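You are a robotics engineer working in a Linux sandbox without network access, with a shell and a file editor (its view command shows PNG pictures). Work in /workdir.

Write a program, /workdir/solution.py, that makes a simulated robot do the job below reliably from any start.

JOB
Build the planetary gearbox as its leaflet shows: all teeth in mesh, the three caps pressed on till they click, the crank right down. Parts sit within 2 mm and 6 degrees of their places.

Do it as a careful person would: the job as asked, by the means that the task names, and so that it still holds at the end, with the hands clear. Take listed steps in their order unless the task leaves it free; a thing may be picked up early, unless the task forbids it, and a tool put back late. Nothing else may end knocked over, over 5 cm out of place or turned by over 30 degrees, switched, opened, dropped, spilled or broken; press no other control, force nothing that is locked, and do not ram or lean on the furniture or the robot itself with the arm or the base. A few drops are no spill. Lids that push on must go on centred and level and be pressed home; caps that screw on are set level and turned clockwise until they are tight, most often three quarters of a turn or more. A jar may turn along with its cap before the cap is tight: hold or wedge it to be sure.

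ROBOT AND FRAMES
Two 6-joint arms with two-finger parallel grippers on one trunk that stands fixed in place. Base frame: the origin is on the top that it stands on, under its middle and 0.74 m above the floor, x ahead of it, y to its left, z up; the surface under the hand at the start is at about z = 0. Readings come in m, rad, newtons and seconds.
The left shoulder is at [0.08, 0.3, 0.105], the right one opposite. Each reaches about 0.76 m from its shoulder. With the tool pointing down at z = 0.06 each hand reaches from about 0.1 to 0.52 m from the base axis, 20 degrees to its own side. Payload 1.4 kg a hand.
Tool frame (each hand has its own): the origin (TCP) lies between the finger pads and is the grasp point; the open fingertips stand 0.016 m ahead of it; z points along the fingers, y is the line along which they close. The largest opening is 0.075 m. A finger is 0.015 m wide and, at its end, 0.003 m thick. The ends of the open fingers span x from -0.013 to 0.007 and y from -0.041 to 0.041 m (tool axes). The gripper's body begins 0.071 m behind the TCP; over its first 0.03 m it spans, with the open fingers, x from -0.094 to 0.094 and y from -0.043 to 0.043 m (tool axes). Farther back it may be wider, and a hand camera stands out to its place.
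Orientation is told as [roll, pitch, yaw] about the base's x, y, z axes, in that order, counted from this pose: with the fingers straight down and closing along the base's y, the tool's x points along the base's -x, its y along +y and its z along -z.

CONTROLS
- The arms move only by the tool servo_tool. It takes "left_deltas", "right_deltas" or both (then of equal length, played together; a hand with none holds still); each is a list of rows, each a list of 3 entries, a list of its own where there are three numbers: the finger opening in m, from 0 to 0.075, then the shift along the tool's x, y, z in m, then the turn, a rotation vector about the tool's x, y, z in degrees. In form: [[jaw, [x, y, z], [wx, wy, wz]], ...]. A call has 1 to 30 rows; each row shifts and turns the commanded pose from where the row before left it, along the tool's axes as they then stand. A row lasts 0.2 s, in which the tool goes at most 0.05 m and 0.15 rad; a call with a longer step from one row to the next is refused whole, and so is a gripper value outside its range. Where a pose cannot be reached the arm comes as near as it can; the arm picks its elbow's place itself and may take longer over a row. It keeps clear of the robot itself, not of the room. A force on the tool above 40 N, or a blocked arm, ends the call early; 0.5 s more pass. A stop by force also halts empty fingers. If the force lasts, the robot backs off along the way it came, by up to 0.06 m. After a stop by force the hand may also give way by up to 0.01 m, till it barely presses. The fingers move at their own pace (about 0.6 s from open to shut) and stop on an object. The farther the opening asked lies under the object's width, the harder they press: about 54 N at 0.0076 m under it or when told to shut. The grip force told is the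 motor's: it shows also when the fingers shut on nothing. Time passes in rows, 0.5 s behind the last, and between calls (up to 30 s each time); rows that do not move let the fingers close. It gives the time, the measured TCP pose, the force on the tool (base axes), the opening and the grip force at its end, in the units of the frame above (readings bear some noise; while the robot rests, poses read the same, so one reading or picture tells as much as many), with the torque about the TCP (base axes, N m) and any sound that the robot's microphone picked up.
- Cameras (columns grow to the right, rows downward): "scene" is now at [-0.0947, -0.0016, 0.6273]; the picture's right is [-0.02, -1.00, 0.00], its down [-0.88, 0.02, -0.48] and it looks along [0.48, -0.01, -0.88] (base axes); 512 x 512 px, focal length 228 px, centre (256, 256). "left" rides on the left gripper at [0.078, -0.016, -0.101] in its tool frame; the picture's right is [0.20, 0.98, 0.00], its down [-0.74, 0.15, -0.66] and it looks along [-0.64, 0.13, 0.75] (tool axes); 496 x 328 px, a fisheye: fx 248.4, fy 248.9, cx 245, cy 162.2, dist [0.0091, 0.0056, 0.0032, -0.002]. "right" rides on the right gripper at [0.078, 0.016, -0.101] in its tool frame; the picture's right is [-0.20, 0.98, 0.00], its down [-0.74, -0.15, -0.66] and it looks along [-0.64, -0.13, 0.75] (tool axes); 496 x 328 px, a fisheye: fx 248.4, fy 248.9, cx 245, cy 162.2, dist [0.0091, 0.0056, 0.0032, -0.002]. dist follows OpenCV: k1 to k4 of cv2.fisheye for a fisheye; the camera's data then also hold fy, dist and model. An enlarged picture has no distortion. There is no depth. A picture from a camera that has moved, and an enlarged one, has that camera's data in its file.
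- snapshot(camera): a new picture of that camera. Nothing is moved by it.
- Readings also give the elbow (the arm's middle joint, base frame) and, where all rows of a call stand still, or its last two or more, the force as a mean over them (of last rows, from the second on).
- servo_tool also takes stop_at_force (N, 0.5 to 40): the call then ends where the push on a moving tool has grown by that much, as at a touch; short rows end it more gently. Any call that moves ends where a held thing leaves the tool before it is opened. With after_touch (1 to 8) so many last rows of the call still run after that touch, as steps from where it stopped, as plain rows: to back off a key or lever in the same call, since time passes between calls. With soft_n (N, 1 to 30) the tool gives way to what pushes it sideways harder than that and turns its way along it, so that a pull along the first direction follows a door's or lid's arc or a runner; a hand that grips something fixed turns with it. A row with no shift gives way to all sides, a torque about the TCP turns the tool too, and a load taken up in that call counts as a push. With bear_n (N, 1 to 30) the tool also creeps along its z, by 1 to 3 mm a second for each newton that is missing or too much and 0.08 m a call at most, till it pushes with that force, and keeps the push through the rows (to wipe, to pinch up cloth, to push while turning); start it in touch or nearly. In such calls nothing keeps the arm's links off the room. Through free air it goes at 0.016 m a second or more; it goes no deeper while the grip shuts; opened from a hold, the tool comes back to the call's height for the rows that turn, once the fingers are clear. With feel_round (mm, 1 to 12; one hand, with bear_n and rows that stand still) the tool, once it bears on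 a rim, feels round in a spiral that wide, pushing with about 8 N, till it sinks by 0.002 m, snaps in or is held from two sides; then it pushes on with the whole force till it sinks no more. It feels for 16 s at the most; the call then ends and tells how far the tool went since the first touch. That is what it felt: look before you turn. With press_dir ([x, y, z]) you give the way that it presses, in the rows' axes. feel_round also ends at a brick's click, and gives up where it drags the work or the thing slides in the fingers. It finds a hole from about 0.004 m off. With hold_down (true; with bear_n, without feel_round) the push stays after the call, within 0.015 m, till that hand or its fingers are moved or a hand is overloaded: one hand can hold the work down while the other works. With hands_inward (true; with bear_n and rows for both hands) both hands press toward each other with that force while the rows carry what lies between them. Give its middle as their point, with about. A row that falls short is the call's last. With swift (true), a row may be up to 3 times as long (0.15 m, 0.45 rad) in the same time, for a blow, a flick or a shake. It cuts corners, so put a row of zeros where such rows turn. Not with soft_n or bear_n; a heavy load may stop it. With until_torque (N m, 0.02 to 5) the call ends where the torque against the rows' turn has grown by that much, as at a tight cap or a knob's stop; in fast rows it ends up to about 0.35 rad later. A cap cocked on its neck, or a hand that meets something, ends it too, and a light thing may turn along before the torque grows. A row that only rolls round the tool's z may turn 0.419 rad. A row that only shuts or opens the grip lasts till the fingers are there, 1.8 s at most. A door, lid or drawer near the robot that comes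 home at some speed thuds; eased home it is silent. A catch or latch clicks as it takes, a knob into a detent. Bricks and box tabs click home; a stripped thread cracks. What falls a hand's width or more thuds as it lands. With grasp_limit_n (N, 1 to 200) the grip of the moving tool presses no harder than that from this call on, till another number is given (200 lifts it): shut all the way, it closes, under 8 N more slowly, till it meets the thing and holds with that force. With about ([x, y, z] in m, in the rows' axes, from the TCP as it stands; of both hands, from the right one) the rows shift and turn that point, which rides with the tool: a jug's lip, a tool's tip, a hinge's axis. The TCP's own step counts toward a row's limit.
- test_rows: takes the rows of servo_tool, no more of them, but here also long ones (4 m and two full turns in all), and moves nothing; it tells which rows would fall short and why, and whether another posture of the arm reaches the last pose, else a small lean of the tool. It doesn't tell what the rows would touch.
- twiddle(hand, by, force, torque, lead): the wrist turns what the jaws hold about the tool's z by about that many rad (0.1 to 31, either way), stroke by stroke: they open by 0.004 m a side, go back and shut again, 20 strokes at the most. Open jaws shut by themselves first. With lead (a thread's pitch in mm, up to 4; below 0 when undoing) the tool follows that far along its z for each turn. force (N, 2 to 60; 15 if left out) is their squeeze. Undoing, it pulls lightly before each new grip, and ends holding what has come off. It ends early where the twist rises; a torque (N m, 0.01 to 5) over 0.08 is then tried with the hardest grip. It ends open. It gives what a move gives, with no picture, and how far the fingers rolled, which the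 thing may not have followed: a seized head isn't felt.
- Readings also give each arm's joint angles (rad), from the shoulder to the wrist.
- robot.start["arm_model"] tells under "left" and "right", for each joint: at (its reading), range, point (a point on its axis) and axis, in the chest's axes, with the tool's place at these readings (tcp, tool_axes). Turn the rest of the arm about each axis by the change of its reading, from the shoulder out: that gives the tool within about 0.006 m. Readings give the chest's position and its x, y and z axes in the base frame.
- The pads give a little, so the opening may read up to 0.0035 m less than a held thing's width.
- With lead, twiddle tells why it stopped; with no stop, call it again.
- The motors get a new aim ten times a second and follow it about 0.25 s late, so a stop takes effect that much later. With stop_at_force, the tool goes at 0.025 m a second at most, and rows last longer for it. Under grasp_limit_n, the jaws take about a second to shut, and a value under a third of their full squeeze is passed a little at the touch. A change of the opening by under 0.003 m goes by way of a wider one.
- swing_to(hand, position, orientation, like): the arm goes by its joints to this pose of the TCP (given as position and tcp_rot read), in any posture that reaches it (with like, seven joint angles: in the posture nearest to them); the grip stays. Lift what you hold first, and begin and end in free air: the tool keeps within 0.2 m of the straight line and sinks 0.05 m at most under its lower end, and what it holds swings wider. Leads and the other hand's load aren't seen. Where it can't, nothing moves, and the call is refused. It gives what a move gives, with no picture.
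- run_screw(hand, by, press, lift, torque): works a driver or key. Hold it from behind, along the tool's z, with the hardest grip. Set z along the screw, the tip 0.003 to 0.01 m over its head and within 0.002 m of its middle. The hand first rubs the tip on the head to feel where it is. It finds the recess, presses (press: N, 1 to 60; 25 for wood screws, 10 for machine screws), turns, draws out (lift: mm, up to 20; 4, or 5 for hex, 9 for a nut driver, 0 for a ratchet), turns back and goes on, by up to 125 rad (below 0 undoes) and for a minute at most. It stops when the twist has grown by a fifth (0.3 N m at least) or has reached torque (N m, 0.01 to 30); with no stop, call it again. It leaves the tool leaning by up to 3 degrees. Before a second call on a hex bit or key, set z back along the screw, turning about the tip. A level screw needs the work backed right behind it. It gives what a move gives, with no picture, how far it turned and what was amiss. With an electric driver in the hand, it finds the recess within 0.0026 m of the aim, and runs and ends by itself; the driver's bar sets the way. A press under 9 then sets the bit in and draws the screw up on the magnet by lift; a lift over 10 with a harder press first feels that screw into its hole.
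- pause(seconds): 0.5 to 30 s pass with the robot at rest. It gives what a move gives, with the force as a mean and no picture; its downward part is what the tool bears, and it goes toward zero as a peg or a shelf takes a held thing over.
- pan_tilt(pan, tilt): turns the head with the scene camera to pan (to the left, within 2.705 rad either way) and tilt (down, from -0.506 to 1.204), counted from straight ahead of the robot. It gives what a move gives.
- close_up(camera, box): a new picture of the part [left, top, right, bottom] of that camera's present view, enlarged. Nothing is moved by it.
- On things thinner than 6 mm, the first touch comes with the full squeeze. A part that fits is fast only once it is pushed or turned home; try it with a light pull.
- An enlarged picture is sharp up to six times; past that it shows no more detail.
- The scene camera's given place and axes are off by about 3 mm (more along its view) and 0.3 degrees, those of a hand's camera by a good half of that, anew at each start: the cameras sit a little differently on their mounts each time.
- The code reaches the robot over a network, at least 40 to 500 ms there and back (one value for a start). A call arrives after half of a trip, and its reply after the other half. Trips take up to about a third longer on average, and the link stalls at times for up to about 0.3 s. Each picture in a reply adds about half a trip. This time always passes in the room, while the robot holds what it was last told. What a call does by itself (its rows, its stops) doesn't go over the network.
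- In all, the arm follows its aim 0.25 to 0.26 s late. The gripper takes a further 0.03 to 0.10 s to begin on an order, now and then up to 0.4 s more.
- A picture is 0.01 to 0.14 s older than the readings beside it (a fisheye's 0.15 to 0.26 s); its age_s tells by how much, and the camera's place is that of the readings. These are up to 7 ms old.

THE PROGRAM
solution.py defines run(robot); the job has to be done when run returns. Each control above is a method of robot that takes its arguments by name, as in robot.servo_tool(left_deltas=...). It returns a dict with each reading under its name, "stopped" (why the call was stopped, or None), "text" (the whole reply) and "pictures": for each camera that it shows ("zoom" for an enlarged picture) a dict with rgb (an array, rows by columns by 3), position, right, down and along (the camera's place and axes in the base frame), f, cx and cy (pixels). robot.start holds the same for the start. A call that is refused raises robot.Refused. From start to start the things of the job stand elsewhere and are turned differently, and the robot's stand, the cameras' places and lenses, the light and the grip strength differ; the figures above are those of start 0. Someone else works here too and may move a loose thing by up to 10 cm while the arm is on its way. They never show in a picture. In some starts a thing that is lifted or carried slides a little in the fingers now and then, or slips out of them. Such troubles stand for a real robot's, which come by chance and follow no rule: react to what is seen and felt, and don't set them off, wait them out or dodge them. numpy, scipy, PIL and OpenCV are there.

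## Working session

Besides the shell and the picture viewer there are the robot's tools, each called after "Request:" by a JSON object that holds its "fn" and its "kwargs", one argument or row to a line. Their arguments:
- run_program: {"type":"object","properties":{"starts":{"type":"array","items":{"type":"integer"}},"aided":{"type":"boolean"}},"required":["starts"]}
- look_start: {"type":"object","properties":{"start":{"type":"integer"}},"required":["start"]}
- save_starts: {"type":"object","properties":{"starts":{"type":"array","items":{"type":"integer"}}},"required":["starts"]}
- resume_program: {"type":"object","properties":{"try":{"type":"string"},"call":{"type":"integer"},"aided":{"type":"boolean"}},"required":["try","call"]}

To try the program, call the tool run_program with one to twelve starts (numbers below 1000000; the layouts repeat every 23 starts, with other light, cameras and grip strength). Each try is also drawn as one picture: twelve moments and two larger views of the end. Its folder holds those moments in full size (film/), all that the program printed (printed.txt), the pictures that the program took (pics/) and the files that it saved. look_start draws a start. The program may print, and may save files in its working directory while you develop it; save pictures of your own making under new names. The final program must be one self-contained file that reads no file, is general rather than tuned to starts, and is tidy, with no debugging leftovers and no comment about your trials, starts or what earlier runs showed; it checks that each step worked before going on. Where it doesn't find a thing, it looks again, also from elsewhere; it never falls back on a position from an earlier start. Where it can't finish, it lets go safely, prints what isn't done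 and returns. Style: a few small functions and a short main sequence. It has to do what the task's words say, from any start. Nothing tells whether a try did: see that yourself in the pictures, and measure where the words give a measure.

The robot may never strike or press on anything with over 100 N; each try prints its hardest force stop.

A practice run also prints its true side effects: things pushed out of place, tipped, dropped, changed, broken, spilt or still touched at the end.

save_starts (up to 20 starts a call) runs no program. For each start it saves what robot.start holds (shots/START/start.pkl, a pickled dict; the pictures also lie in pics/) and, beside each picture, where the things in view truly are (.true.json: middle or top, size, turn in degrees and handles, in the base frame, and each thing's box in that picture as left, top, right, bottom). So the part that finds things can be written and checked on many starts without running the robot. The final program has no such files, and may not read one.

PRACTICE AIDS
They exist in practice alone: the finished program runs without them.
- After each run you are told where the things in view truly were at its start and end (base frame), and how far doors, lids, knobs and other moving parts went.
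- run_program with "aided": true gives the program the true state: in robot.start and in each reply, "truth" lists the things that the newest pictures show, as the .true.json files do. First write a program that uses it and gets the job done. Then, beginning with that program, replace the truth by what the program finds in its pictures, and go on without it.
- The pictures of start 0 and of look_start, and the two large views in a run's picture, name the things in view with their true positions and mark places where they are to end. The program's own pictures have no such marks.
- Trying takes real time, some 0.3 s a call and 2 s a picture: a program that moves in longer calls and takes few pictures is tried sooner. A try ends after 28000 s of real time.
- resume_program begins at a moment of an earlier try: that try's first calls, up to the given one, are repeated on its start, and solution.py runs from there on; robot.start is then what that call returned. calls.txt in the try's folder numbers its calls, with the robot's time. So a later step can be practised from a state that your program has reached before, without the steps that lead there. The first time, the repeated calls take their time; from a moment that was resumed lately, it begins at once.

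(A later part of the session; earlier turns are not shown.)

```bash
cd /workdir && cat src/60_bench.py src/65_steps.py src/70_plan.py
```

```text
# ---------------------------------------------------------------- what is known of the bench

PARKING = [{"left": (0.9, 0.4, 1.25), "right": (-2.3, 0.4, 1.25)},
           {"left": (2.2, 0.4, 1.25), "right": (-1.2, -0.5, 2.0)},
           {"left": (1.2, -0.5, 2.0), "right": (0.3, 0.1, 1.45)}]
CLOSE_FIT = NEAR_REACHES, np.repeat([0.005, 0.025], 3)
WIDE_FIT = FAR_REACHES, np.repeat([0.02, 0.1], 3)
SPIN_FIT = (8, 5, 3, 2), (0.002, 0.002, 0.002, 0.01, 0.01, 0.2)


def column(x, y, radius, height):
    return lathe([(radius, z) for z in range(0, height + 1, 10)], 24, (x, y)).reshape(-1, 3)


ROBOT_POINTS = np.vstack([column(0, 0, 52, 20), column(0, 0, 30, 350),
                          *[column(60, y, 38, 130) for y in (300, -300)]])


class Bench:
    """The arms, the base with the parts fitted so far, the loose parts, and what else is in the way."""

    def __init__(self, robot):
        self.robot, self.arms = robot, [Arm(robot, "left"), Arm(robot, "right")]
        self.base, self.fitted, self.loose, self.pegs, self.tried = None, [], [], [], []
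        self.clutter, self.vacant, self.hold, self.setbacks = np.zeros((0, 3)), None, None, 0

    def assembly(self):
        return [self.base, *self.fitted]

    def obstacles(self, but=None):
        parts = [part for part in self.assembly() + self.loose if part and part is not but]
        return np.vstack([ROBOT_POINTS, self.clutter, *[part.points for part in parts]])

    def travel(self, arm, goal):
        points = self.obstacles()
        arm.rise()
        arm.sweep(goal, points[points[:, 2] > 0.065])

    def park(self, arm, variant=0):
        q = np.r_[PARKING[variant][arm.side], 1.45, 0, 0]
        if abs(q - arm.q).max() > 0.15:
            self.travel(arm, forward(arm.foot, q + arm.offset))

    def approach(self, arm, tool):
        """Brings one arm above a pose, with the other out of its way."""
        self.park(self.arms[arm is self.arms[0]])
        self.travel(arm, overhead(tool))

    def panorama(self):
        """The table as the scene camera sees it, put together from enlarged tiles."""
        whole = self.robot.start["pictures"]["scene"]
        view, size = View(whole, camera_pose(whole)), len(whole["rgb"])
        uv = view.project(frame(), np.mgrid[-0.04:0.56:0.02, -0.72:0.48:0.02, 0:1].reshape(3, -1).T)
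        rgb = np.zeros((4 * size, 4 * size, 3), np.uint8)
        for i, j in np.unique(uv[view.covers(uv)] * 4 // size, axis=0).astype(int) * size:
            tile = self.robot.close_up(camera="scene", box=[int(v) // 4 for v in (i, j, i + size, j + size)])["pictures"]["zoom"]
            rgb[j:j + size, i:i + size] = tile["rgb"]
            whole = dict(tile, rgb=rgb, cx=tile["cx"] + i, cy=tile["cy"] + j)
        return View(whole, camera_pose(whole), colour_cast(rgb))

    def survey(self, wanted):
        """Parks the arms, in one way after another, till the scene camera shows the base and the next part."""
        for k in range(len(PARKING)):
            for arm in sorted(self.arms, key=lambda arm: arm.tool[2, 3]):
                self.park(arm, (self.setbacks // 3 + k) % len(PARKING))
            plan = Plan(self.panorama())
            for base in find(BASE, plan)[:1]:
                self.read(plan, base.pose, wanted[bool(self.hold):])
                if self.hold or self.nearest(wanted[0]):
                    return
        raise Trouble(f"the base and a {wanted[0].name} are not both to be seen")

    def read(self, plan, base, wanted):
        untouched = not self.base
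        self.base, self.loose = self.base or Part(BASE, base, 0.0), []
        self.put_base(frame((*base[:2, 3], 0)) @ rz(yaw(base)))
        for kind in dict.fromkeys(wanted):
            parts = [Part(kind, raised(f.pose, -base[2, 3])) for f in find(kind, plan, floor=kind.peg) if f.score > 0.65]
            for part in parts if untouched else ():
                lay_flat(part, plan.view)
            self.loose += [part for part in parts if self.is_new(part)][:wanted.count(kind)]
        self.pegs += [part.middle for part in self.loose if part.floor]
        self.map_clutter(plan)

    def nearest(self, kind):
        """The loose part of a kind that is nearest to the base, if any is known."""
        parts = [part for part in self.loose if part.kind is kind]
        return min(parts, key=lambda part: norm(part.middle - self.base.middle), default=None)

    def is_new(self, part, but=None):
        twins = [o for o in self.fitted + self.loose if o.kind.colour == part.kind.colour and o.kind is not RING and o is not but]
        return norm(part.middle - self.base.middle) < 0.56 and all(norm((part.middle - o.middle)[:2]) > 0.013 for o in twins)

    def map_clutter(self, plan):
        """Takes what is neither wood nor a known part for an obstacle; the leaflets rise from their edges."""
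        other = np.uint8(plan.seen & ~plan.masks["wood"])
        eye = plan.view.pose[:3, 3]
        for points in (part.points[::5] for part in self.assembly() + self.loose):
            for i, j in (shadow(points, eye) - TABLE_CORNER) / MM:
                cv2.circle(other, (int(j), int(i)), 10, 0, -1)
        other = cv2.morphologyEx(cv2.morphologyEx(other, cv2.MORPH_OPEN, np.ones((5, 5))), cv2.MORPH_CLOSE, np.ones((9, 9)))
        self.vacant = cv2.distanceTransform(np.uint8(plan.seen & (other == 0)), cv2.DIST_L2, 5) * MM
        _, labels, boxes, _ = cv2.connectedComponentsWithStats(other)
        leaflet = (boxes[:, 4] > 5000) & (boxes[:, 1] * MM + TABLE_CORNER[0] > 0.3)
        heights = np.where(leaflet[labels], 2.0 * np.cumsum(leaflet[labels], 0), 45 * other)[::4, ::4] * MM
        self.clutter = np.c_[np.argwhere(heights) * 4 * MM + TABLE_CORNER, heights[heights > 0].clip(0, 0.27)]

    def put_base(self, pose):
        change = pose @ inv(self.base.pose)
        for part in self.assembly():
            part.pose = change @ part.pose

    def screens(self, arm, part, also=()):
        """What may hide a part from a hand camera."""
        near = self.assembly() if norm(part.middle - self.base.middle) < 0.2 else []
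        return [arm.fingers()] + [(other.kind.mesh, other.pose) for other in [*also, *near] if other is not part]

    def track(self, arm, part, views, within, also=()):
        """Where a part is in the hand camera's views, given that it is about where it was."""
        mesh, screens = part.kind.mesh, self.screens(arm, part, also)
        pivot, best = frame(part.middle, arm.tool[:3, :3]), Fit(part.pose, 0.0, 0.0)
        for k, turned in enumerate([frame()] * 2 + [R(a * DEG) for a in (8, -8, 20, -20) for R in (ry, rz, rx)]):
            guess = slide(mesh, pivot @ turned @ inv(pivot) @ part.pose, views[0], screens, within)
            for spin in np.arange(0, 0.9 * part.kind.period, part.kind.pitch):
                pose, score, length = fit(mesh, guess @ rz(spin), views, screens, *(WIDE_FIT if k else CLOSE_FIT))
                best = max(best, Fit(pose, score - 0.3 * tilt(inv(part.pose) @ pose), length), key=lambda f: f.score)
            if best.score > 0.6:
                break
        if best.score < 0.42:
            raise Trouble(f"the {part.kind.name} is not where it was")
        return best.pose

    def see_base(self, arm, within, also):
        view = arm.look(self.base.points, 5 * MM)
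        self.put_base(slide(BASE.mesh, self.base.pose, view, self.screens(arm, self.base, also), within))
        self.put_base(self.track(arm, self.base, [view], 4 * MM, also))
        self.put_base(arm.level_by(self.base) @ self.base.pose)

    def see_fitted(self, arm, kind, also):
        """Measures how the fitted gears of a kind are turned now."""
        gears = [part for part in self.fitted if part.kind is kind]
        view = arm.look(np.vstack([gear.points for gear in gears]), 5 * MM)
        for gear in gears:
            screens, best = self.screens(arm, gear, also), Fit(gear.pose, 0.45, 0.0)
            for spin in kind.spins(10 * DEG):
                found = fit(kind.mesh, gear.pose @ rz(spin), [view], screens, *SPIN_FIT)
                if found.length > 100 and found.score > best.score + 0.04 * bool(spin):
                    best = found
            gear.pose = best.pose


def lay_flat(part, view):
    """Sets a part that the scene camera saw about level exactly onto the table or its peg."""
    kind, eye = part.kind, view.pose[:3, 3]
    if tilt(part.pose) < 6 * DEG or kind is CAP:
        part.floor = kind.peg if part.pose[2, 3] > kind.peg / 2 else 0.0
        middle = eye + (part.middle - eye) * (part.floor + kind.middle[2] - eye[2]) / (part.middle[2] - eye[2])
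        part.pose = frame(middle) @ rz(yaw(part.pose)) @ frame(-kind.middle)
# ---------------------------------------------------------------- the leaflet's steps

POSTS = [frame(apply(rz(TAU / 4 + k * TAU / 3), (33.75 * MM, 0, 0))) for k in range(3)]


def bearing_of(pose):
    return np.arctan2(pose[1, 3], pose[0, 3])


class Step:
    """One part to fit, at a height on the base (mm). Its gates are the heights above that at which it enters
    something, each with how well it has to be aimed; it is let go at a height, or pressed with some forces (N)."""

    def __init__(self, kind, height, gates, let_go=0.0, post=frame(), presses=()):
        self.kind, self.seat, self.let_go, self.presses = kind, raised(post, height * MM), let_go * MM, presses
        self.gates, self.entry = np.array(gates) * MM, gates[0][0] * MM
        self.meets = {PLANET: RING, SUN: PLANET, CRANK: SUN}.get(kind)

    def places(self, bench):
        """All poses in which the part sits right, its teeth in the gaps of those already fitted."""
        def fitted(kind):
            return [inv(bench.base.pose) @ part.pose for part in bench.fitted if part.kind is kind]

        seat, count = self.seat, self.kind.repeats or 24
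        if self.kind is PLANET:
            ring = fitted(RING)[0]
            outward = bearing_of(seat - ring)
            seat = seat @ rz(outward + (42 * (yaw(ring) - outward) + np.pi) / 15)
        elif self.kind is SUN:
            phases = [27 * bearing_of(planet) - 15 * yaw(planet) for planet in fitted(PLANET)]
            seat = seat @ rz(np.angle(np.exp(1j * np.array(phases)).sum()) / 12)
        elif self.kind is CRANK:
            sun = fitted(SUN)[0]
            seat, count = frame((*apply(sun, 0.05 * UP)[:2], 0)) @ seat @ rz(yaw(sun)), 6
        return [bench.base.pose @ seat @ rz(k * TAU / count) for k in range(count)]

    def nearest_place(self, bench, pose):
        return min(self.places(bench), key=lambda place: abs(yaw(inv(place) @ pose)))

    def miss(self, bench, part):
        return twist(inv(self.nearest_place(bench, part.pose)) @ part.pose)


STEPS = [Step(BEARING, 8.7, [(3, 0.35)]),
         Step(RING, 16.2, [(5.9, 0.7)]),
         *[Step(PLANET, 16.4, [(28.6, 1.6), (14.2, 0.6)], 7.1, post) for post in POSTS],
         Step(SUN, 9.4, [(14.2, 0.5)]),
         Step(CARRIER, 31.4, [(32, 2), (20, 0.6)], 0.5),
         *[Step(CAP, 36.6, [(8.6, 0.5)], 0, post, (17, 22, 28, 34)) for post in POSTS],
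         Step(CRANK, 51.5, [(12, 0.6)], presses=(8,))]
# ---------------------------------------------------------------- choosing an arm and a grasp

Grasp = namedtuple("Grasp", "pose width cost")
Move = namedtuple("Move", "cost arm grasp start goal")
SPREAD, RELEASE, CRAMPED = 12 * MM, 6 * MM, 100
JOINT_MARGIN = np.array([0.05, 0.05, 0.15, 0.03, 0.1, 0.15])
BODY_CORNERS = np.array([(x, y, -71) for x in (-94, 94) for y in (-45, 45)]) * MM


def grasps(part):
    """Tool poses, in a part's axes, that hold it with the hand coming from above."""
    for (point, heading, depth, width) in part.kind.holds:
        upright = frame(point * MM) @ rz(heading)
        if abs((part.pose @ upright)[2, 1]) > 0.35:
            continue
        for lean in np.arange(-180, 180, 10 if tilt(part.pose) < 1 else 5) * DEG:
            tip = np.array([1 - 3 * np.sin(2 * lean), 0, 15.7 - depth + 2.5 * abs(np.sin(2 * lean))]) * MM
            pose = upright @ ry(lean) @ FINGERS_DOWN @ frame(-tip)
            if (part.pose @ pose)[2, 2] < -0.7:
                hidden = apply(inv(pose), part.kind.middle)[0] < -0.024
                yield Grasp(pose, width * MM, 100 * (np.sin(min(abs(lean), TAU / 4)) / depth)**2 + 2 * hidden)


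def strain(arm, tool, width, opening, headroom, obstacles):
    """How awkward it is to work at a tool pose; infinite if joints or obstacles forbid it."""
    low, high = arm.solve(tool), arm.solve(raised(tool, headroom))
    leeway = (np.array([low - LOWEST, high - LOWEST, HIGHEST - low, HIGHEST - high]) / JOINT_MARGIN).min()
    if leeway < -1:
        return np.inf
    fingers, body = clearance(tool, width, opening, obstacles)
    body = min(body, apply(tool, BODY_CORNERS)[:, 2].min() - 3 * MM)
    if fingers < -5 * MM or body < 0:
        return np.inf
    beside = clearance(raised(tool, 2 * MM), width, opening, obstacles)[0]
    return (CRAMPED * (leeway < 1 or fingers < 0 or body < 6 * MM) + max(0, 3 - beside / (2.5 * MM))**2
            + max(0, 2 - body / 0.015)**2 + 4 * max(0, 0.9 - low[2]) + (low[5] / 1.8)**4 + 2 * (1 - tool[2, 2]**2)
            + 20 * tool[2, 1]**2)


def nearby(points, pose):
    return points[norm(points[:, :2] - pose[:2, 3], axis=1) < 0.11 + points[:, 2].clip(0, 0.15)]


def ways_to_take(bench, part, obstacles):
    """Moves that take a part, the best first; those like one that failed rank lower."""
    points, moves = nearby(obstacles, part.pose), []
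    for grasp in grasps(part):
        tool = part.pose @ grasp.pose
        shunned = 4 * sum(norm(T[:3, 3] - tool[:3, 3]) < 0.015 and norm(T - tool) < 0.5 for T in bench.tried)
        for arm in bench.arms:
            cost = grasp.cost + shunned + strain(arm, tool, grasp.width, grasp.width + SPREAD, 0.012, points)
            if cost < CRAMPED:
                moves.append(Move(cost + 0.7 * min(1, 2 * norm(arm.tool - overhead(tool))), arm, grasp, tool, None))
    return sorted(moves, key=lambda move: move.cost)


def direct_move(bench, ways, step, obstacles, limit=CRAMPED):
    """The best of some ways to hold a part in which it can be put in its place, if there is one."""
    goals, best, known = step.places(bench), Move(limit, None, None, None, None), {}
    points = nearby(obstacles, goals[0])
    for cost, arm, grasp, start, _ in ways:
        for goal in goals if cost < best.cost else ():
            tool = raised(goal, step.let_go + MM) @ grasp.pose
            key = arm, tuple(np.round(tool[:3], 2).flat)
            if key not in known:
                known[key] = 1.5 * strain(arm, tool, grasp.width, grasp.width + RELEASE, step.entry - step.let_go + 3 * MM, points)
            if cost + known[key] < best.cost:
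                if not arm.reaches(start):
                    break
                if arm.reaches(tool):
                    best = Move(cost + known[key], arm, grasp, start, goal)
                else:
                    known[key] = np.inf
    return best if best.arm else None


def vacant_spots(bench, part, arm):
    """Free places on the table for a part, within reach of this arm and of the one nearest to the base."""
    free = bench.vacant[::20, ::20] - part.kind.radius
    cells, free = np.argwhere(free > 0.012) * 20 * MM + TABLE_CORNER, free[free > 0.012]
    room = KDTree(bench.obstacles(part)[:, :2]).query(cells)[0] - part.kind.radius
    for peg in bench.pegs:
        room = np.minimum(room, norm(cells - peg[:2], axis=1) - 0.1 - part.kind.radius)
    fitter = min(bench.arms, key=lambda a: abs(norm(a.foot - bench.base.middle) - 0.3))
    cost = 0.2 * norm(cells - part.middle[:2], axis=1) + 2 * (0.04 - room).clip(0) + (0.1 - free).clip(0)
    cost += sum((abs(norm(cells - a.foot[:2], axis=1) - 0.3) - 0.08).clip(0) for a in (arm, fitter))
    return [cells[k] for k in np.argsort(cost) if room[k] > 0.01 and cells[k, 0] > 0.14][:16:2]


def ways_to_right(part, takes):
    """Ways to take a part, each with an attitude that the hand can lean it to and in which it falls upright."""
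    ways = []
    for move in takes:
        poses = [ry(lean * DEG) @ FINGERS_DOWN @ inv(move.grasp.pose) for lean in range(-50, 51, 2)]
        amiss = abs(np.array([tilt(T) for T in poses]) - part.kind.rest_tilt) / DEG
        best = np.argmin(amiss + 0.6 * (abs(np.arange(-50, 51, 2)) / 40)**10)
        if amiss[best] < (10 if part.kind.rest_tilt else 30) or tilt(part.pose) > 135 * DEG:
            ways.append((move._replace(cost=move.cost + amiss[best]), poses[best]))
    return sorted(ways, key=lambda way: way[0].cost)


def laid_down(kind, move, attitude, where, obstacles):
    """A move that ends with the part resting on the table in some attitude."""
    foot = np.r_[apply(attitude, kind.middle)[:2], apply(attitude, kind.mesh.vertices)[:, 2].min()]
    goal, width = where @ frame(-foot) @ attitude, move.grasp.width
    return move._replace(goal=goal, cost=move.cost + strain(move.arm, goal @ move.grasp.pose, width, width + SPREAD, 0.012, obstacles))


def detour_move(bench, part, takes, step, limit=CRAMPED):
    """The best way to put a part down elsewhere, or more upright, so that it can be taken anew."""
    kind, points, moves = part.kind, bench.obstacles(part), []
    righting = ways_to_right(part, takes)
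    ways = righting or [(move, part.pose) for move in takes]
    for arm in bench.arms:
        own = list(islice((way for way in ways if way[0].arm is arm and arm.reaches(way[0].start)), 4))
        for spot in vacant_spots(bench, part, arm) if own else ():
            near = nearby(points, frame((*spot, 0)))
            for where in (frame((*spot, 0)) @ rz(k * TAU / 12) for k in range(12)):
                moves.append(min((laid_down(kind, *way, where, near) for way in own), key=lambda move: move.cost))
    moves = sorted((move for move in moves if move.cost < limit), key=lambda move: move.cost)
    if not moves:
        raise Trouble(f"no way to take the {kind.name}")

    def whole_cost(move):
        after = Part(kind, move.goal)
        anew = ways_to_take(bench, after, points)
        sequels = [direct_move(bench, anew[:8], step, points)] if righting else [m for m, _ in ways_to_right(after, anew)]
        return move.cost + min([CRAMPED] + [sequel.cost for sequel in sequels if sequel])

    return min((moves[k] for k in np.unique(np.geomspace(1, len(moves), 30).astype(int)) - 1), key=whole_cost)


def best_move(bench, part, step):
    points = bench.obstacles(part)
    takes = ways_to_take(bench, part, points)
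    return direct_move(bench, takes, step, points) or detour_move(bench, part, takes, step)
```

```bash
cd /workdir && cat src/80_take.py src/85_place.py src/90_main.py
```

```text
# ---------------------------------------------------------------- taking a part

def spot(bench, arm, part):
    """Finds a loose part under the hand."""
    for margin in (0.025, 0.12):
        plan = Plan(arm.look(part.points, margin))
        found = [Part(part.kind, f.pose) for f in find(part.kind, plan, bench.screens(arm, part), part.points[:, 2].min())]
        found = [new for new in found if bench.is_new(new, part)]
        if found:
            new = min(found, key=lambda new: norm(new.middle - part.middle))
            part.floor = part.floor if norm(new.middle - part.middle) < 0.03 else None
            part.pose = new.pose
            if part.floor is not None:
                part.pose = arm.level_by(part) @ part.pose
            return
    raise Trouble(f"the {part.kind.name} is gone")


def go_to(bench, part, step):
    """Brings the best arm above a part and gives the move, planned on what its hand camera sees."""
    arm = None
    for _ in range(5):
        move = best_move(bench, part, step)
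        way = between(move.arm.tool, overhead(part.pose @ move.grasp.pose))
        if move.arm is arm and norm(way[:2]) < 0.04 and abs(way[5]) < 0.6:
            return move
        arm, move.arm.jaw = move.arm, OPEN
        bench.approach(arm, part.pose @ move.grasp.pose)
        spot(bench, arm, part)
    raise Trouble(f"no hand gets above the {part.kind.name}")


def take(bench, arm, part, grasp):
    """Steers the open fingers round a part and grips it."""
    arm.jaw, planned, target = grasp.width + SPREAD, part.pose, part.pose @ grasp.pose
    bench.tried.append(target)
    above = part.points[:, 2].max() - target[2, 3] + 0.022
    for height, tolerance in ((above, 2.5 * MM), (0, max(0.9 * MM, 0.05 * part.kind.radius))):
        for _ in range(4):
            arm.settle(raised(target, height), 0.7 * tolerance)
            part.pose = bench.track(arm, part, [arm.look(part.points, 8 * MM)], 8 * MM)
            if tilt(inv(planned) @ part.pose) > 12 * DEG:
                raise Trouble(f"the {part.kind.name} has tipped")
            target = part.pose @ rz(yaw(inv(part.pose) @ planned)) @ grasp.pose
            note("reach", twist(inv(target) @ arm.tool), arm)
            if norm(between(arm.tool, raised(target, height))[:3]) < min(1.3 * tolerance, height + 1.3 * MM):
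                break
    bench.loose.remove(part)
    bench.hold, part.floor, arm.clicked = Hold(bench, arm, part, grasp.width, inv(target) @ part.pose), None, False
    arm.set_jaw(grasp.width - 8 * MM)
    bench.hold.check()


class Hold:
    """A part in a hand."""

    def __init__(self, bench, arm, part, width, in_hand):
        self.bench, self.arm, self.part, self.width, self.in_hand, self.lifts = bench, arm, part, width, in_hand, 0

    def lift(self):
        self.lifts += 1
        self.arm.move(raised(self.arm.tool, 0.014), 4 * MM, free=False)
        self.arm.rise()
        self.check()

    def check(self):
        self.part.pose = self.arm.tool @ self.in_hand
        if self.arm.gap < self.width - 5.5 * MM:
            self.bench.hold = None
            raise Trouble(f"the {self.part.kind.name} is not in the hand")

    @property
    def point(self):
        return (self.arm.tool @ self.in_hand)[:3, 3]

    def ways(self):
        return [Move(0, self.arm, Grasp(inv(self.in_hand), self.width, 0), None, None)]

    def tool_for(self, pose):
        return pose @ inv(self.in_hand)

    def miss(self, place):
        """Shift and turn of the part from a place on the base."""
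        return twist(inv(self.bench.base.pose @ place) @ self.part.pose)

    def see_part(self):
        self.check()
        seen = self.bench.track(self.arm, self.part, [self.arm.look(self.part.points, 10 * MM)], 6 * MM)
        spin = yaw(inv(self.part.pose) @ seen)
        self.part.pose = seen @ rz(wrap(spin, self.part.kind.pitch) - spin)
        self.in_hand = inv(self.arm.tool) @ self.part.pose

    def see_both(self, within=6 * MM):
        """Measures the part in the hand and the base under it."""
        self.see_part()
        self.bench.see_base(self.arm, within, [self.part])
        self.check()

    def let_go(self, opening):
        self.bench.hold = None
        self.bench.loose.append(self.part)
        self.arm.set_jaw(self.width + opening)
        self.arm.move(raised(self.arm.tool, 0.012), 5 * MM, free=False)
# ---------------------------------------------------------------- putting it in its place

ENTERED = 1.3 * MM


def put_down(hold, step):
    """Sets the held part on the table, to be taken anew."""
    arm, goal = hold.arm, detour_move(hold.bench, hold.part, hold.ways(), step, np.inf).goal
    hold.bench.approach(arm, hold.tool_for(goal))
    with suppress(Trouble):
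        hold.see_part()
    arm.move(hold.tool_for(raised(goal, 8 * MM)))
    arm.move(hold.tool_for(raised(goal, -3 * MM)), 2 * MM, free=False)
    hold.check()
    hold.let_go(SPREAD)


def bring(hold, step, goal):
    """Carries the held part over the base; gives its place there, in step with the teeth as they now stand."""
    bench, arm = hold.bench, hold.arm
    place = inv(bench.base.pose) @ goal
    bench.approach(arm, hold.tool_for(goal))
    hold.see_both(0.025)
    if step.meets:
        bench.see_fitted(arm, step.meets, [hold.part])
    place = inv(bench.base.pose) @ step.nearest_place(bench, bench.base.pose @ place)
    arm.move(hold.tool_for(raised(bench.base.pose @ place, step.entry + 0.01)))
    hold.see_both()
    return place


def take_aim(hold, gate, tolerance):
    """Hovers just above a gate, so that a dip of the shoulder leads into it."""
    bench, arm, kind = hold.bench, hold.arm, hold.part.kind
    for k in range(7):
        miss = hold.miss(gate)
        note("aim", miss, arm)
        if miss[2] < -ENTERED:
            return
        slant = norm(miss[3:5])
        if 0.6 * MM + slant * kind.radius < miss[2] < 7 * MM and norm(miss[:2]) < 3.5 * MM and slant < 1.5 * DEG:
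            J, spin = arm.motion(hold.point), -miss[5] * (kind.repeats and abs(miss[5]) > 0.7 * DEG)
            way = (bench.base.pose @ gate)[:3, 3] - hold.point - spin * J[:3, 5]
            wrist = solve(J[:3, [1, 3, 4]], way)[1:]
            if norm(J[:2, 3:5] @ wrist) < tolerance * (1 + k / 6) and not spin:
                return
            arm.trim_wrist(np.r_[wrist, spin], np.r_[0.65 * tolerance / norm(J[:2, 3:5], axis=0), 5e-3])
        else:
            arm.settle(hold.tool_for(bench.base.pose @ raised(gate, 4 * MM)), 1.8 * MM)
        hold.see_both()


def thread(hold, gate, tolerance):
    """Dips the held part through a gate; where it meets the rim it is rocked, then lifted and aimed a little aside."""
    def entered():
        hold.see_both()
        note("dip", hold.miss(gate), hold.arm)
        return hold.miss(gate)[2] < -ENTERED

    for k in range(7):
        take_aim(hold, gate @ frame(apply(rz(2.4 * k), (0.3 * MM * np.sqrt(max(0, k - 1)), 0, 0))), tolerance)
        hold.arm.dip(hold.point, hold.miss(gate)[2] + 4 * MM)
        if entered():
            return
        hold.arm.bear(hold.point, 5, 0.02)
        if entered():
            return
        hold.arm.dip(hold.point, -4 * MM)
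        hold.see_both()
    raise Trouble(f"the {hold.part.kind.name} does not go in")


def lower(hold, place, forces):
    """Slides the held part down to a place, rocking it where it sticks."""
    for force in forces:
        miss = hold.miss(place)
        if miss[2] < MM and norm(miss[:2]) < 1.3 * MM:
            break
        if force and miss[2] > MM:
            hold.arm.bear(hold.point, force, 0.018)
        hold.arm.move(hold.tool_for(hold.bench.base.pose @ raised(place, -1.5 * MM)), 2 * MM, free=False)
        hold.see_both()
        note("lower", hold.miss(place), hold.arm)


def seat(hold, step):
    """Lowers a part that has entered, presses it ever harder till it clicks if it needs that, and lets go."""
    place = inv(hold.bench.base.pose) @ step.nearest_place(hold.bench, hold.part.pose)
    try:
        lower(hold, raised(place, step.let_go), (0,) if step.kind is CAP else (0, 5, 8))
        for force in step.presses:
            if not hold.arm.clicked:
                hold.arm.bear(hold.point, force)
    finally:
        hold.let_go(RELEASE)


def inspect(bench, arm, part, step):
    """Whether a part that was let go sits in its place."""
    arm.jaw, on_base = OPEN, inv(bench.base.pose) @ raised(part.pose, -step.let_go)
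    arm.move(raised(arm.tool, max(0.045, part.points[:, 2].max()) + 0.022 - arm.tool[2, 3]))
    bench.see_base(arm, 6 * MM, [part])
    part.pose = bench.base.pose @ on_base
    part.pose = bench.track(arm, part, [arm.look(part.points, 14 * MM)], 8 * MM)
    miss = step.miss(bench, part)
    note("sits", miss, arm)
    height, slant = 2.5 if arm.clicked else 1.6, 5.5 if part.kind in (SUN, CRANK) else 3.5
    return norm(miss[:2]) < 1.8 * MM and miss[2] < height * MM and norm(miss[3:5]) < slant * DEG


def is_threaded(hold, step):
    """Whether a part that has to be pressed home is on its post already, so that it must not be pulled at."""
    if not step.presses or norm(step.miss(hold.bench, hold.part)[:2]) > 0.015:
        return False
    hold.see_both(0.015)
    miss = step.miss(hold.bench, hold.part)
    return norm(miss[:2]) < 2.5 * MM and miss[2] < step.entry - ENTERED


def deliver(hold, step):
    """Threads the held part into its place; where that cannot be done from this grip, it is put down instead."""
    hold.lift()
    if hold.lifts <= 2:
        hold.see_part()
        move = direct_move(hold.bench, hold.ways(), step, hold.bench.obstacles(), np.inf)
        if move:
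            place = bring(hold, step, move.goal)
            for height, tolerance in step.gates:
                thread(hold, raised(place, height), tolerance)
            return True
    put_down(hold, step)
    return False
# ---------------------------------------------------------------- the job

ATTEMPTS = 12


def attempt(bench, step, wanted):
    """One go at a step; true if its part now sits in its place."""
    if bench.hold or not bench.nearest(step.kind):
        bench.survey(wanted)
    if not bench.hold:
        part = bench.nearest(step.kind)
        move = go_to(bench, part, step)
        take(bench, move.arm, part, move.grasp)
    hold = bench.hold
    if not (is_threaded(hold, step) or deliver(hold, step)):
        return False
    seat(hold, step)
    if not inspect(bench, hold.arm, hold.part, step):
        return False
    bench.loose.remove(hold.part)
    bench.fitted.append(hold.part)
    return True


def accomplish(bench, steps):
    """Works at the first of the steps till its part sits. After any trouble the loose parts are sought anew."""
    bench.setbacks, bench.tried = 0, []
    for _ in range(ATTEMPTS):
        try:
            if attempt(bench, steps[0], [step.kind for step in steps]):
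                return True
        except (Trouble, bench.robot.Refused) as trouble:
            print(f"Fitting the {steps[0].kind.name}: {trouble}.")
            bench.setbacks, bench.loose = bench.setbacks + 1, []
    return False


def withdraw(bench, steps):
    """Puts down what is still held and takes the hands clear."""
    if bench.hold:
        with suppress(Trouble, bench.robot.Refused):
            put_down(bench.hold, steps[0])
    for arm in bench.arms:
        with suppress(Trouble, bench.robot.Refused):
            bench.park(arm)


def run(robot):
    bench, steps = Bench(robot), list(STEPS)
    for arm in bench.arms:
        arm.find_own_fingers()
    while steps and accomplish(bench, steps):
        steps.pop(0)
    withdraw(bench, steps)
    print("Not fitted: " + ", ".join(step.kind.name for step in steps) if steps else "The gearbox is built.")
```

```bash
cd /workdir && cat src/20_meshes.py; cat dev/common.py dev/log.py dev/resume.py dev/run1.py tools/show.py tools/sub.py; ls dev tools runs | head -120
```

```text
# ---------------------------------------------------------------- meshes

class Mesh:
    """A surface of quads, made of lofts: stacks of closed outlines with equally many corners."""

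    def __init__(self, lofts, creases=True):
        quads, edges, nv, nq = [], [], 0, 0
        for m, n, _ in map(np.shape, lofts):
            v, q = nv + np.arange(m * n).reshape(m, n), nq + np.arange((m - 1) * n).reshape(m - 1, n)
            w = np.roll(v, -1, 1)
            quads.append(np.stack([v[:-1], w[:-1], w[1:], v[1:]], -1).reshape(-1, 4))
            edges.append(np.stack([v[1:-1], w[1:-1], q[:-1], q[1:]], -1).reshape(-1, 4))
            edges.append(np.stack([v[:-1], v[1:], q, np.roll(q, 1, 1)], -1).reshape(-1, 4))
            nv, nq = nv + v.size, nq + q.size
        self.vertices = np.vstack([L.reshape(-1, 3) for L in lofts])
        self.edges, self.quads = np.vstack(edges), self.vertices[np.vstack(quads)]
        across = np.cross(self.quads[:, 2] - self.quads[:, 0], self.quads[:, 3] - self.quads[:, 1])
        self.middles, self.normals, self.areas = self.quads.mean(1), unit(across), norm(across, axis=1)
        self.sharp = creases & ((self.normals[self.edges[:, 2]] * self.normals[self.edges[:, 3]]).sum(1) < 0.6)

    def scatter(self, count):
        """Points spread over the surface."""
        chance = np.random.default_rng(0)
        a, b, c, d = chance.choice(self.quads, count, p=self.areas / self.areas.sum()).transpose(1, 0, 2)
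        s, t = chance.random((2, count, 1))
        return (a + s * (b - a)) * (1 - t) + (d + s * (c - d)) * t

    def facing(self, T):
        """Which quads face the camera; T is the mesh's pose in the camera's axes."""
        return ((inv(T)[:3, 3] - self.middles) * self.normals).sum(1) > 0

    def hides(self, T, points):
        """Which of the points (camera axes) lie behind the mesh."""
        front = self.facing(T)
        quads, normals = apply(T, self.quads[front]), self.normals[front] @ T[:3, :3].T
        near = (points - 0.4 * MM * unit(points)).astype(np.float32)
        hidden = near @ normals.T.astype(np.float32) < np.float32((quads.mean(1) * normals).sum(1) - 0.03 * MM)
        for i in range(4):
            hidden &= near @ unit(np.cross(quads[:, i], quads[:, i - 1])).T.astype(np.float32) >= 0
        return hidden.any(1)

    def outline(self, pose, view, others=(), count=700):
        """Points (mesh axes) on the edges that a view shows, their normals in the picture and their spacing."""
        T = view.inverse @ pose
        left, right = self.facing(T)[self.edges[:, 2:]].T
        ends = view.project(pose, self.vertices)[self.edges[:, :2]]
        inside = ((ends.max(1) > 0) & (ends.min(1) < len(view.rgb))).all(1) & view.covers(ends, -1500).all(1)
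        shown = ((left != right) | (left & self.sharp)) & inside
        along = ends[shown, 1] - ends[shown, 0]
        way = np.r_[0, np.cumsum(norm(along, axis=1))]
        spacing = max(1.5, way[-1] / count)
        i, t = np.divmod(np.interp(np.arange(0.5, way[-1], spacing), way, np.arange(len(way))), 1)
        i = i.astype(int)
        first, last = self.vertices[self.edges[shown, :2][i].T]
        points, rim = first + t[:, None] * (last - first), (left != right)[shown][i]
        uv = view.project(pose, points)
        keep = view.covers(uv, 5)
        for mesh, where in [(self, pose), *others]:
            keep[keep] = ~mesh.hides(view.inverse @ where, apply(T, points[keep]))
        keep &= rim | (KDTree(uv[keep & rim]).query(uv)[0] > 3.5)
        return points[keep], unit(along[i[keep]])[:, ::-1] * (1, -1), spacing


def arc(radius, first, last, count, at=(0, 0)):
    angles = np.linspace(first, last, count) * DEG
    return radius * np.c_[np.cos(angles), np.sin(angles)] + at


def loft(sections):
    """Sections are (outline, height), in millimetres."""
    return np.array([np.c_[xy, np.full(len(xy), z)] for xy, z in sections]) * MM


def lathe(profile, sides=48, at=(0, 0)):
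    return loft([(arc(r, 0, 360, sides + 1, at)[:-1], z) for r, z in profile])


def solid(*sections):
    (bottom, low), (top, high) = sections[0], sections[-1]
    return loft([(0 * bottom + bottom.mean(0), low), *sections, (0 * top + top.mean(0), high)])


def mirrored(*half):
    return np.vstack([np.multiply(half, (1.0, -1.0)), half[::-1]])


def around(piece, count, first=0.0):
    return [apply(rz(first + k * TAU / count), piece) for k in range(count)]


def teeth(count, full, thin, low):
    full, thin = mirrored(*full), mirrored(*thin)
    return around(solid((thin, low), (full, low + 1.85), (full, low + 12.15), (thin, low + 14)), count)


def base_mesh():
    plate = np.vstack([arc(14.1, 0, 90, 9, (57.9, 57.9)) @ rz(-k * TAU / 4)[:2, :2] for k in range(4)])
    seat = lathe([(15, 8.5), (14.45, 8.5), (14.45, 11.3), (11.45, 11.3), (11.45, 8.5), (11, 8.5)])
    post = lathe([(9, 8.5), (8, 8.5), (8, 16), (5, 16), (5, 30), (4.33, 31), (3.4, 31), (3.4, 43.6), (2.43, 45),
                  (0, 45)], 24, (33.75, 0))
    ledge, wall, lip = (mirrored((a, 9), (b, 9)) for a, b in ((55.9, 62.4), (62.4, 67), (63.95, 67)))
    return Mesh([solid((plate, 2.1), (plate, 8.5)), seat, *around(post, 3, TAU / 4),
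                 *around(solid((ledge, 8.5), (ledge, 16)), 3, -TAU / 4),
                 *around(solid((wall, 8.5), (wall, 19.8), (lip, 22.1)), 3, -TAU / 4)])


def bearing_mesh():
    return Mesh([lathe([(5, 0.2), (11, 0.2), (11, 7), (9.37, 7), (9.37, 6.95), (6.04, 6.95), (6.04, 7), (4, 7), (4, 0.2),
                        (5, 0.2)])])


def ring_mesh():
    return Mesh([lathe([(57, 0), (61.8, 0), (61.8, 14), (55.64, 14), (55.64, 0), (57, 0)], 84),
                 *teeth(42, [(50.96, 0.93), (55.6, 3.37)], [(52.13, 0.34), (55.6, 1.3)], 0)])


def planet_mesh():
    return Mesh([lathe([(7, 0), (15.7, 0), (15.7, 14), (5.84, 14), (5.84, 0), (7, 0)], 30),
                 *teeth(15, [(15.4, 1.98), (18.2, 2.04), (21.06, 0.59)], [(15.4, 0.68), (17.5, 0.62), (19.74, 0.2)], 0)])


def sun_mesh():
    return Mesh([lathe([(0, 0), (2.7, 0), (3.7, 1), (3.7, 6.85), (11.88, 6.85), (11.88, 20.85), (9.03, 20.85),
                        (9.03, 40.7), (8, 42.1), (0, 42.1)], 36),
                 lathe([(7.1, 42.1), (6.96, 42.1), (6.96, 52), (5.44, 54), (0, 54)], 6),
                 *teeth(12, [(11.6, 1.76), (14.5, 2.01), (17.29, 0.54)], [(11.6, 0.6), (14, 0.58), (16, 0.19)], 6.85)])


def carrier_mesh():
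    third = np.vstack([arc(9, 0, 180, 13, (0, 51.9)), arc(18, 120, 180, 9)])
    shape = np.vstack([third @ rz(-k * TAU / 3)[:2, :2] for k in range(3)])
    return Mesh([solid((shape, 0), (shape, 4.5)), lathe([(10, 4.5), (9.45, 4.5), (9.45, 0)]),
                 *around(lathe([(4.5, 4.5), (3.8, 4.5), (3.8, 0)], 24, (33.75, 0)), 3, TAU / 4)])


def cap_mesh():
    return Mesh([lathe([(0, 8.7), (3.85, 8.7), (3.85, 0), (8, 0), (8, 11.58), (7, 12.13), (0, 13)])])


def crank_mesh():
    shape = np.vstack([arc(9, -85.2, 85.2, 17, (48, 0)), arc(13, 85.2, 274.8, 25)])
    return Mesh([solid((shape, 0), (shape, 9.4)), lathe([(8, 9.4), (7.5, 9.4), (7.5, 0)], 6),
                 lathe([(6.65, 9.4), (7.94, 30.1), (6.56, 32.3), (0, 32.3)], 32, (48, 0))])


# Sections of a finger in the tool's axes (mm): z, front, back, inner face, outer face in front and at the back.
FINGER = np.array([[-71, 6.5, -80, 4, 25, 15], [-43.3, 6.5, -55.7, 2.66, 21.24, 12], [-9.7, 6.6, -26.4, 0.6, 7.23, 6.5],
                   [13.7, 6.6, -5.5, -0.14, 3.29, 2.8], [15.2, 6.6, -3.75, 0.05, 2.65, 2.4],
                   [15.7, 4.15, -2.85, 0.26, 1.8, 1.8]])


def finger_mesh(gap):
    one = solid(*[(np.array([(back, inner), (front, inner), (front, thick), (back, thin)]) + (0, gap / 2 / MM), z)
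                  for z, front, back, inner, thick, thin in FINGER])
    return Mesh([one, one[:, ::-1] * (1, -1, 1)], creases=False)
import sys;sys.path[:0]=['/workdir','/workdir/dev']
from core import *
import pickle,json,time,glob
from stitch import stitch
from vis import save
np.set_printoptions(precision=2,suppress=True,linewidth=200)
NAMES={'gearbox base':'base','red-sealed bearing':'bearing','ring gear':'ring','planet gear':'planet','sun gear':'sun','three-armed carrier':'carrier','post cap':'cap','crank':'crank'}
def truth(start):
    out=[]
    for t in json.load(open(f'/workdir/shots/{start%23}/pics/000_scene.true.json'))['things']:
        if t['name'] in NAMES:
            k=NAMES[t['name']];T=frame([*t['centre'][:2],max(0,t['foot_top_z'][0])])@rz(t['yaw']*DEG)
            if k=='crank':T=T@frame((-.022,0,0))
            if k=='carrier':T=T@frame((0,-.013,0))
            out.append((k,T,t['tilt']))
    return out
def overlay(view,items,scale=1.5,others=(),gamma=1):
    im=cv2.resize((255*(view.rgb/255)**gamma).astype(np.uint8),None,fx=scale,fy=scale,interpolation=cv2.INTER_CUBIC)
    for k,(m,T) in enumerate(items):
        P,n,_=m.outline(T,view,[x for j,x in enumerate(items) if j!=k]+list(others))
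        for u in (view.project(T,P)+0.5)*scale-0.5:
            cv2.circle(im,tuple(int(x) for x in np.round(u*16)),9,[(0,255,0),(0,255,255),(255,0,255)][k%3],-1,cv2.LINE_AA,4)
    return im
def read_tool(reply, side):
    R = Rotation.from_euler("xyz", reply[side + "_tcp_rot"]).as_matrix()
    return frame(reply[side + "_position"], R) @ FINGERS_DOWN

KINDS={k.name:k for k in (BASE,BEARING,RING,PLANET,SUN,CARRIER,CAP,CRANK)}
def looks(run):
    out=[]
    with open(f'/workdir/runs/{run}/looks.pkl','rb') as f:
        while True:
            try: out.append(pickle.load(f))
            except Exception: break
    return {l['n']:l for l in out}
def views_of(l):
    return [View(dict(rgb=cv2.imdecode(p,1),f=f,cx=c[0]+.5,cy=c[1]+.5),T,cast) for p,f,c,T,cast in l['views']]
def screens_of(l):
    return [(finger_mesh(l['gap']),l['tool'])]+[(KINDS[n].mesh,T) for n,T in l['others'] if norm(T[:3,3]-l['guess'][:3,3])<.2]
def pic(path):
    d=json.load(open(path.replace('.png','.json')));d['rgb']=cv2.imread(path)[...,::-1].copy()
    return d
def moves(run):
    out=[]
    with open(f'/workdir/runs/{run}/moves.pkl','rb') as f:
        while True:
            try: out.append(pickle.load(f))
            except Exception: break
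    return out
def ints(v):return ' '.join('%4d'%round(x) for x in v)
def panoramas(run):
    """stitched scene views of a run, in order"""
    out=[];last=-9
    for f in sorted(glob.glob(f'/workdir/runs/{run}/pics/*_zoom.json'),key=lambda f:int(f.split('/')[-1].split('_')[0])):
        d=json.load(open(f));n=int(f.split('/')[-1].split('_')[0])
        if d['position'][2]<0.55:continue
        if not out or any((t['cx'],t['cy'])==(d['cx'],d['cy']) for t in out[-1]):out.append([])
        last=n;out[-1].append(pic(f.replace('.json','.png')))
    V=[]
    for tiles in out:
        rgb=np.zeros((2048,2048,3),np.uint8)
        for t in tiles:
            i,j=(int(round((1024-t[k])/512))*512 for k in('cx','cy'));rgb[j:j+512,i:i+512]=t['rgb'];w=dict(t,rgb=rgb,cx=t['cx']+i,cy=t['cy']+j)
        V.append(View(w,camera_pose(w),colour_cast(rgb)))
    return V
class Fake:
    def __init__(s,start):s.start=pickle.load(open(f'/workdir/shots/{start%23}/start.pkl','rb'))
    def test_rows(s,**k):return dict(text='')
import pickle, time, traceback, sys, types
np.set_printoptions(precision=1, suppress=True, linewidth=200, floatmode='fixed')
DEV = dict(n=0, calls=0, step='', log=open('looks.pkl', 'wb'), txt=open('dev.txt', 'w'), moves=open('moves.pkl', 'wb'))
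ALL = {k.name: k for k in (BASE, BEARING, RING, PLANET, SUN, CARRIER, CAP, CRANK)}
def say(*a):
    print(*a, file=DEV['txt'], flush=True)
def fmt(v): return ' '.join('%.1f' % x for x in v)
def note(tag, miss, arm):
    r = arm.reply
    say('  ', tag, '#%d' % DEV['n'], '[%s | %s]' % (fmt(miss[:3] * 1e3), fmt(miss[3:] / DEG)), 'F', fmt(r[arm.side + '_wrist_force']), 'g%.1f' % (arm.gap * 1e3), 's %.2f %.2f' % (DEV.get('spart', 0), DEV.get('sbase', 0)))
def pack(views): return [(cv2.imencode('.png', v.rgb.astype(np.uint8))[1], v.f, v.centre, v.pose, v.cast) for v in views]
_track = Bench.track
def track(self, arm, part, views, within, also=(), **k):
    DEV['n'] += 1; guess = part.pose; pose = None; DEV['score'] = 0
    try:
        pose = _track(self, arm, part, views, within, also, **k)
        return pose
    finally:
        DEV['sbase' if part.kind is BASE else 'spart'] = DEV['score']
        pickle.dump(dict(n=DEV['n'], step=DEV['step'], kind=part.kind.name, guess=guess, pose=pose, score=DEV['score'], gap=arm.gap, tool=arm.tool, q=arm.q, side=arm.side,
            views=pack(views), call=DEV['calls'], within=within,
            others=[(o.kind.name, o.pose) for o in [*also, *self.assembly()] if o is not part]), DEV['log']); DEV['log'].flush()
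Bench.track = track
_find = find
def find(kind, plan, others=(), floor=0.0):
    r = _find(kind, plan, others, floor)
    if len(plan.view.rgb) < 600:
        DEV['n'] += 1
        say('   find #%d' % DEV['n'], kind.name, ['%s t%.0f s%.2f' % (fmt(f.pose[:3, 3] * 1e3), tilt(f.pose) / DEG, f.score) for f in r])
        pickle.dump(dict(n=DEV['n'], step=DEV['step'], kind='find ' + kind.name, views=pack([plan.view]), floor=floor, found=[f.pose for f in r], call=DEV['calls']), DEV['log'])
    return r
_read = Bench.read
def read(self, plan, *a):
    _read(self, plan, *a)
    say('  survey call', DEV['calls'], ['%s %.0f %.0f t%.0f' % (p.kind.name[:4], *p.middle[:2] * 1e3, tilt(p.pose) / DEG) for p in [self.base] + self.loose])
Bench.read = read
_fit = fit
def fit(*a, **k):
    r = _fit(*a, **k); DEV['score'] = max(DEV.get('score', 0), r.score)
    return r
_note = Arm.note
def armnote(self, reply):
    _note(self, reply)
    pickle.dump((DEV['calls'], DEV['step'], self.side, getattr(self, 'aim', self.q), self.q, self.bias, {k: v for k, v in reply.items() if k not in ('pictures', 'truth', 'arm_model')}), DEV['moves']); DEV['moves'].flush()
    extra = {k: v for k, v in reply.items() if not k.startswith(('left', 'right', 'chest', 'head', 'text', 'time', 'truth', 'pictures', 'arm_model')) and v}
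    if extra: say('   call %d t%.0f' % (DEV['calls'], reply['time']), extra)
Arm.note = armnote
_take = take
def take(bench, arm, part, grasp):
    say('  take', arm.side, fmt(part.pose[:3, 3] * 1e3), 'tilt %.0f lean %.0f' % (tilt(part.pose) / DEG, 180 - tilt(grasp.pose) / DEG), 'off', fmt(arm.offset / DEG), 'bias', fmt(arm.bias * 1e3))
    return _take(bench, arm, part, grasp)
class Counting:
    def __init__(self, robot): self._r = robot
    def __getattr__(self, name):
        a = getattr(self._r, name)
        if name in ('start', 'Refused'): return a
        def call(**k):
            DEV['calls'] += 1
            return a(**k)
        return call
CLASSES = {c.__name__: c for c in (Bench, Arm, Part, Hold)}
class Saver(pickle.Pickler):
    def persistent_id(self, o):
        if isinstance(o, Kind): return 'k' + o.name
        if isinstance(o, Counting): return 'r'
        if isinstance(o, type) and o.__name__ in CLASSES: return 'c' + o.__name__
def load(path, robot):
    u = pickle.Unpickler(open(path, 'rb'))
    u.persistent_load = lambda s: robot if s == 'r' else (ALL if s[0] == 'k' else CLASSES)[s[1:]]
    return u.load()
_attempt = attempt
def attempt(bench, step, *a):
    DEV['step'] = STEPS.index(step)
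    say(DEV['step'], step.kind.name, 'call', DEV['calls'], 't%.0f cpu%.0f' % (max(x.reply['time'] for x in bench.arms), time.process_time()))
    with open('ckpt_%d.pkl' % DEV['calls'], 'wb') as f: Saver(f).dump(bench)
    try:
        return _attempt(bench, step, *a)
    except Trouble as e:
        say('TROUBLE', e, '#%d call %d' % (DEV['n'], DEV['calls']), '<'.join(f.name for f in traceback.extract_tb(e.__traceback__)[:1:-1]))
        raise
RESUME = None
_run = run
_Bench = Bench
def Bench(robot):
    if not RESUME: return _Bench(robot)
    DEV['calls'] = RESUME[1]
    b = load('/workdir/runs/%s/ckpt_%d.pkl' % RESUME[:2], robot)
    for k, v in dict(setbacks=0).items(): b.__dict__.setdefault(k, v)
    for a in b.arms:
        a.__dict__.setdefault('clicked', False)
    Arm.find_own_fingers = lambda self: True
    return b
_accomplish = accomplish
def accomplish(bench, steps):
    k = len(STEPS) - len(steps)
    if k < len(bench.fitted): return True
    if RESUME and len(RESUME) > 2 and k > RESUME[2]: return False
    return _accomplish(bench, steps)
ATTEMPTS = 6
def run(robot):
    try: _run(Counting(robot))
    except Exception: say(traceback.format_exc()[-900:])
    say('END call', DEV['calls'], 'cpu%.0f' % time.process_time())
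import sys;sys.path.insert(0,'/workdir/dev')
from common import *
# show.py cols scale run:n,n,... ...
ims=[]
for a in sys.argv[3:]:
    run,ns=a.split(':');L=looks(run)
    for n in ns.split(','):
        raw=n.endswith('r');l=L[int(n.rstrip('r'))];V=views_of(l)
        if l['kind'].startswith('find'):items,S=[(KINDS[l['kind'][5:]].mesh,T) for T in l['found']],[]
        else:
            S=screens_of(l);items=[(KINDS[l['kind']].mesh,l['guess'] if l['pose'] is None else l['pose']),S[0]];S=S[1:]
        im=overlay(V[0],[] if raw else items,float(sys.argv[2]),S,0.7);cv2.putText(im,'%s #%s'%(run,n),(4,14),0,.45,(255,255,0));ims.append(im)
save('/workdir/tmp/a.png',ims,int(sys.argv[1]))
"""edit helper: sub(file, old, new); fn(file, name, newtext) replaces a def/class by name"""
import re,glob
def path(f):return glob.glob(f'/workdir/src/{f}*')[0] if '/' not in f else f
def sub(f,old,new):
    p=path(f);s=open(p).read();assert s.count(old)==1,(f,old,s.count(old));open(p,'w').write(s.replace(old,new))
def fn(f,name,new):
    p=path(f);L=open(p).read().split('\n');I=[i for i,l in enumerate(L) if re.match(r'\s*(def|class) %s\b'%name,l)];assert len(I)==1,(f,name,I)
    i=I[0];ind=len(L[i])-len(L[i].lstrip());j=i+1
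    while j<len(L) and (not L[j].strip() or len(L[j])-len(L[j].lstrip())>ind):j+=1
    if new.strip():
        while not L[j-1].strip():j-=1
    open(p,'w').write('\n'.join(L[:i]+(new.strip('\n').split('\n') if new.strip() else [])+L[j:]))
dev:
armchar.py
armchar2.py
b_all.py
b_all2.py
b_cap.py
b_scale.py
bench_fit.py
bundle.py
char2.py
char2a.py
char3.py
collect.py
common.py
geo2.py
geo_base.py
geo_finger.py
geo_parts.py
j.py
kin.py
lag.py
log.py
reach.py
resume.py
run1.py
run_sun.py
stitch.py
t1.py
t2.py
t3.py
t4.py
t5.py
t6.py
t7.py
t8.py
vis.py

runs:
001_start0
003_start0
004_start5
005_start2
005_start5
006_start8
007_start7
008_start23
008_start24
008_start26
008_start27
008_start29
008_start31
008_start32
008_start33
009_start2
009_start7
009_start8
010_start2
010_start8
011_start2
012_start1
012_start6
013_start1
013_start6
014_start1
014_start2
014_start6
014_start9
015_start9
016_start6
016_start9
017_start6
017_start9
018_start6
018_start9
019_start6
020_start0
020_start10
020_start3
020_start4
021_start0
021_start1
021_start10
021_start11
021_start2
021_start29
021_start3
021_start4
021_start5
021_start7
021_start8
021_start9

tools:
brief.py
build.sh
mont.py
show.py
sits.py
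sub.py
table.py
```

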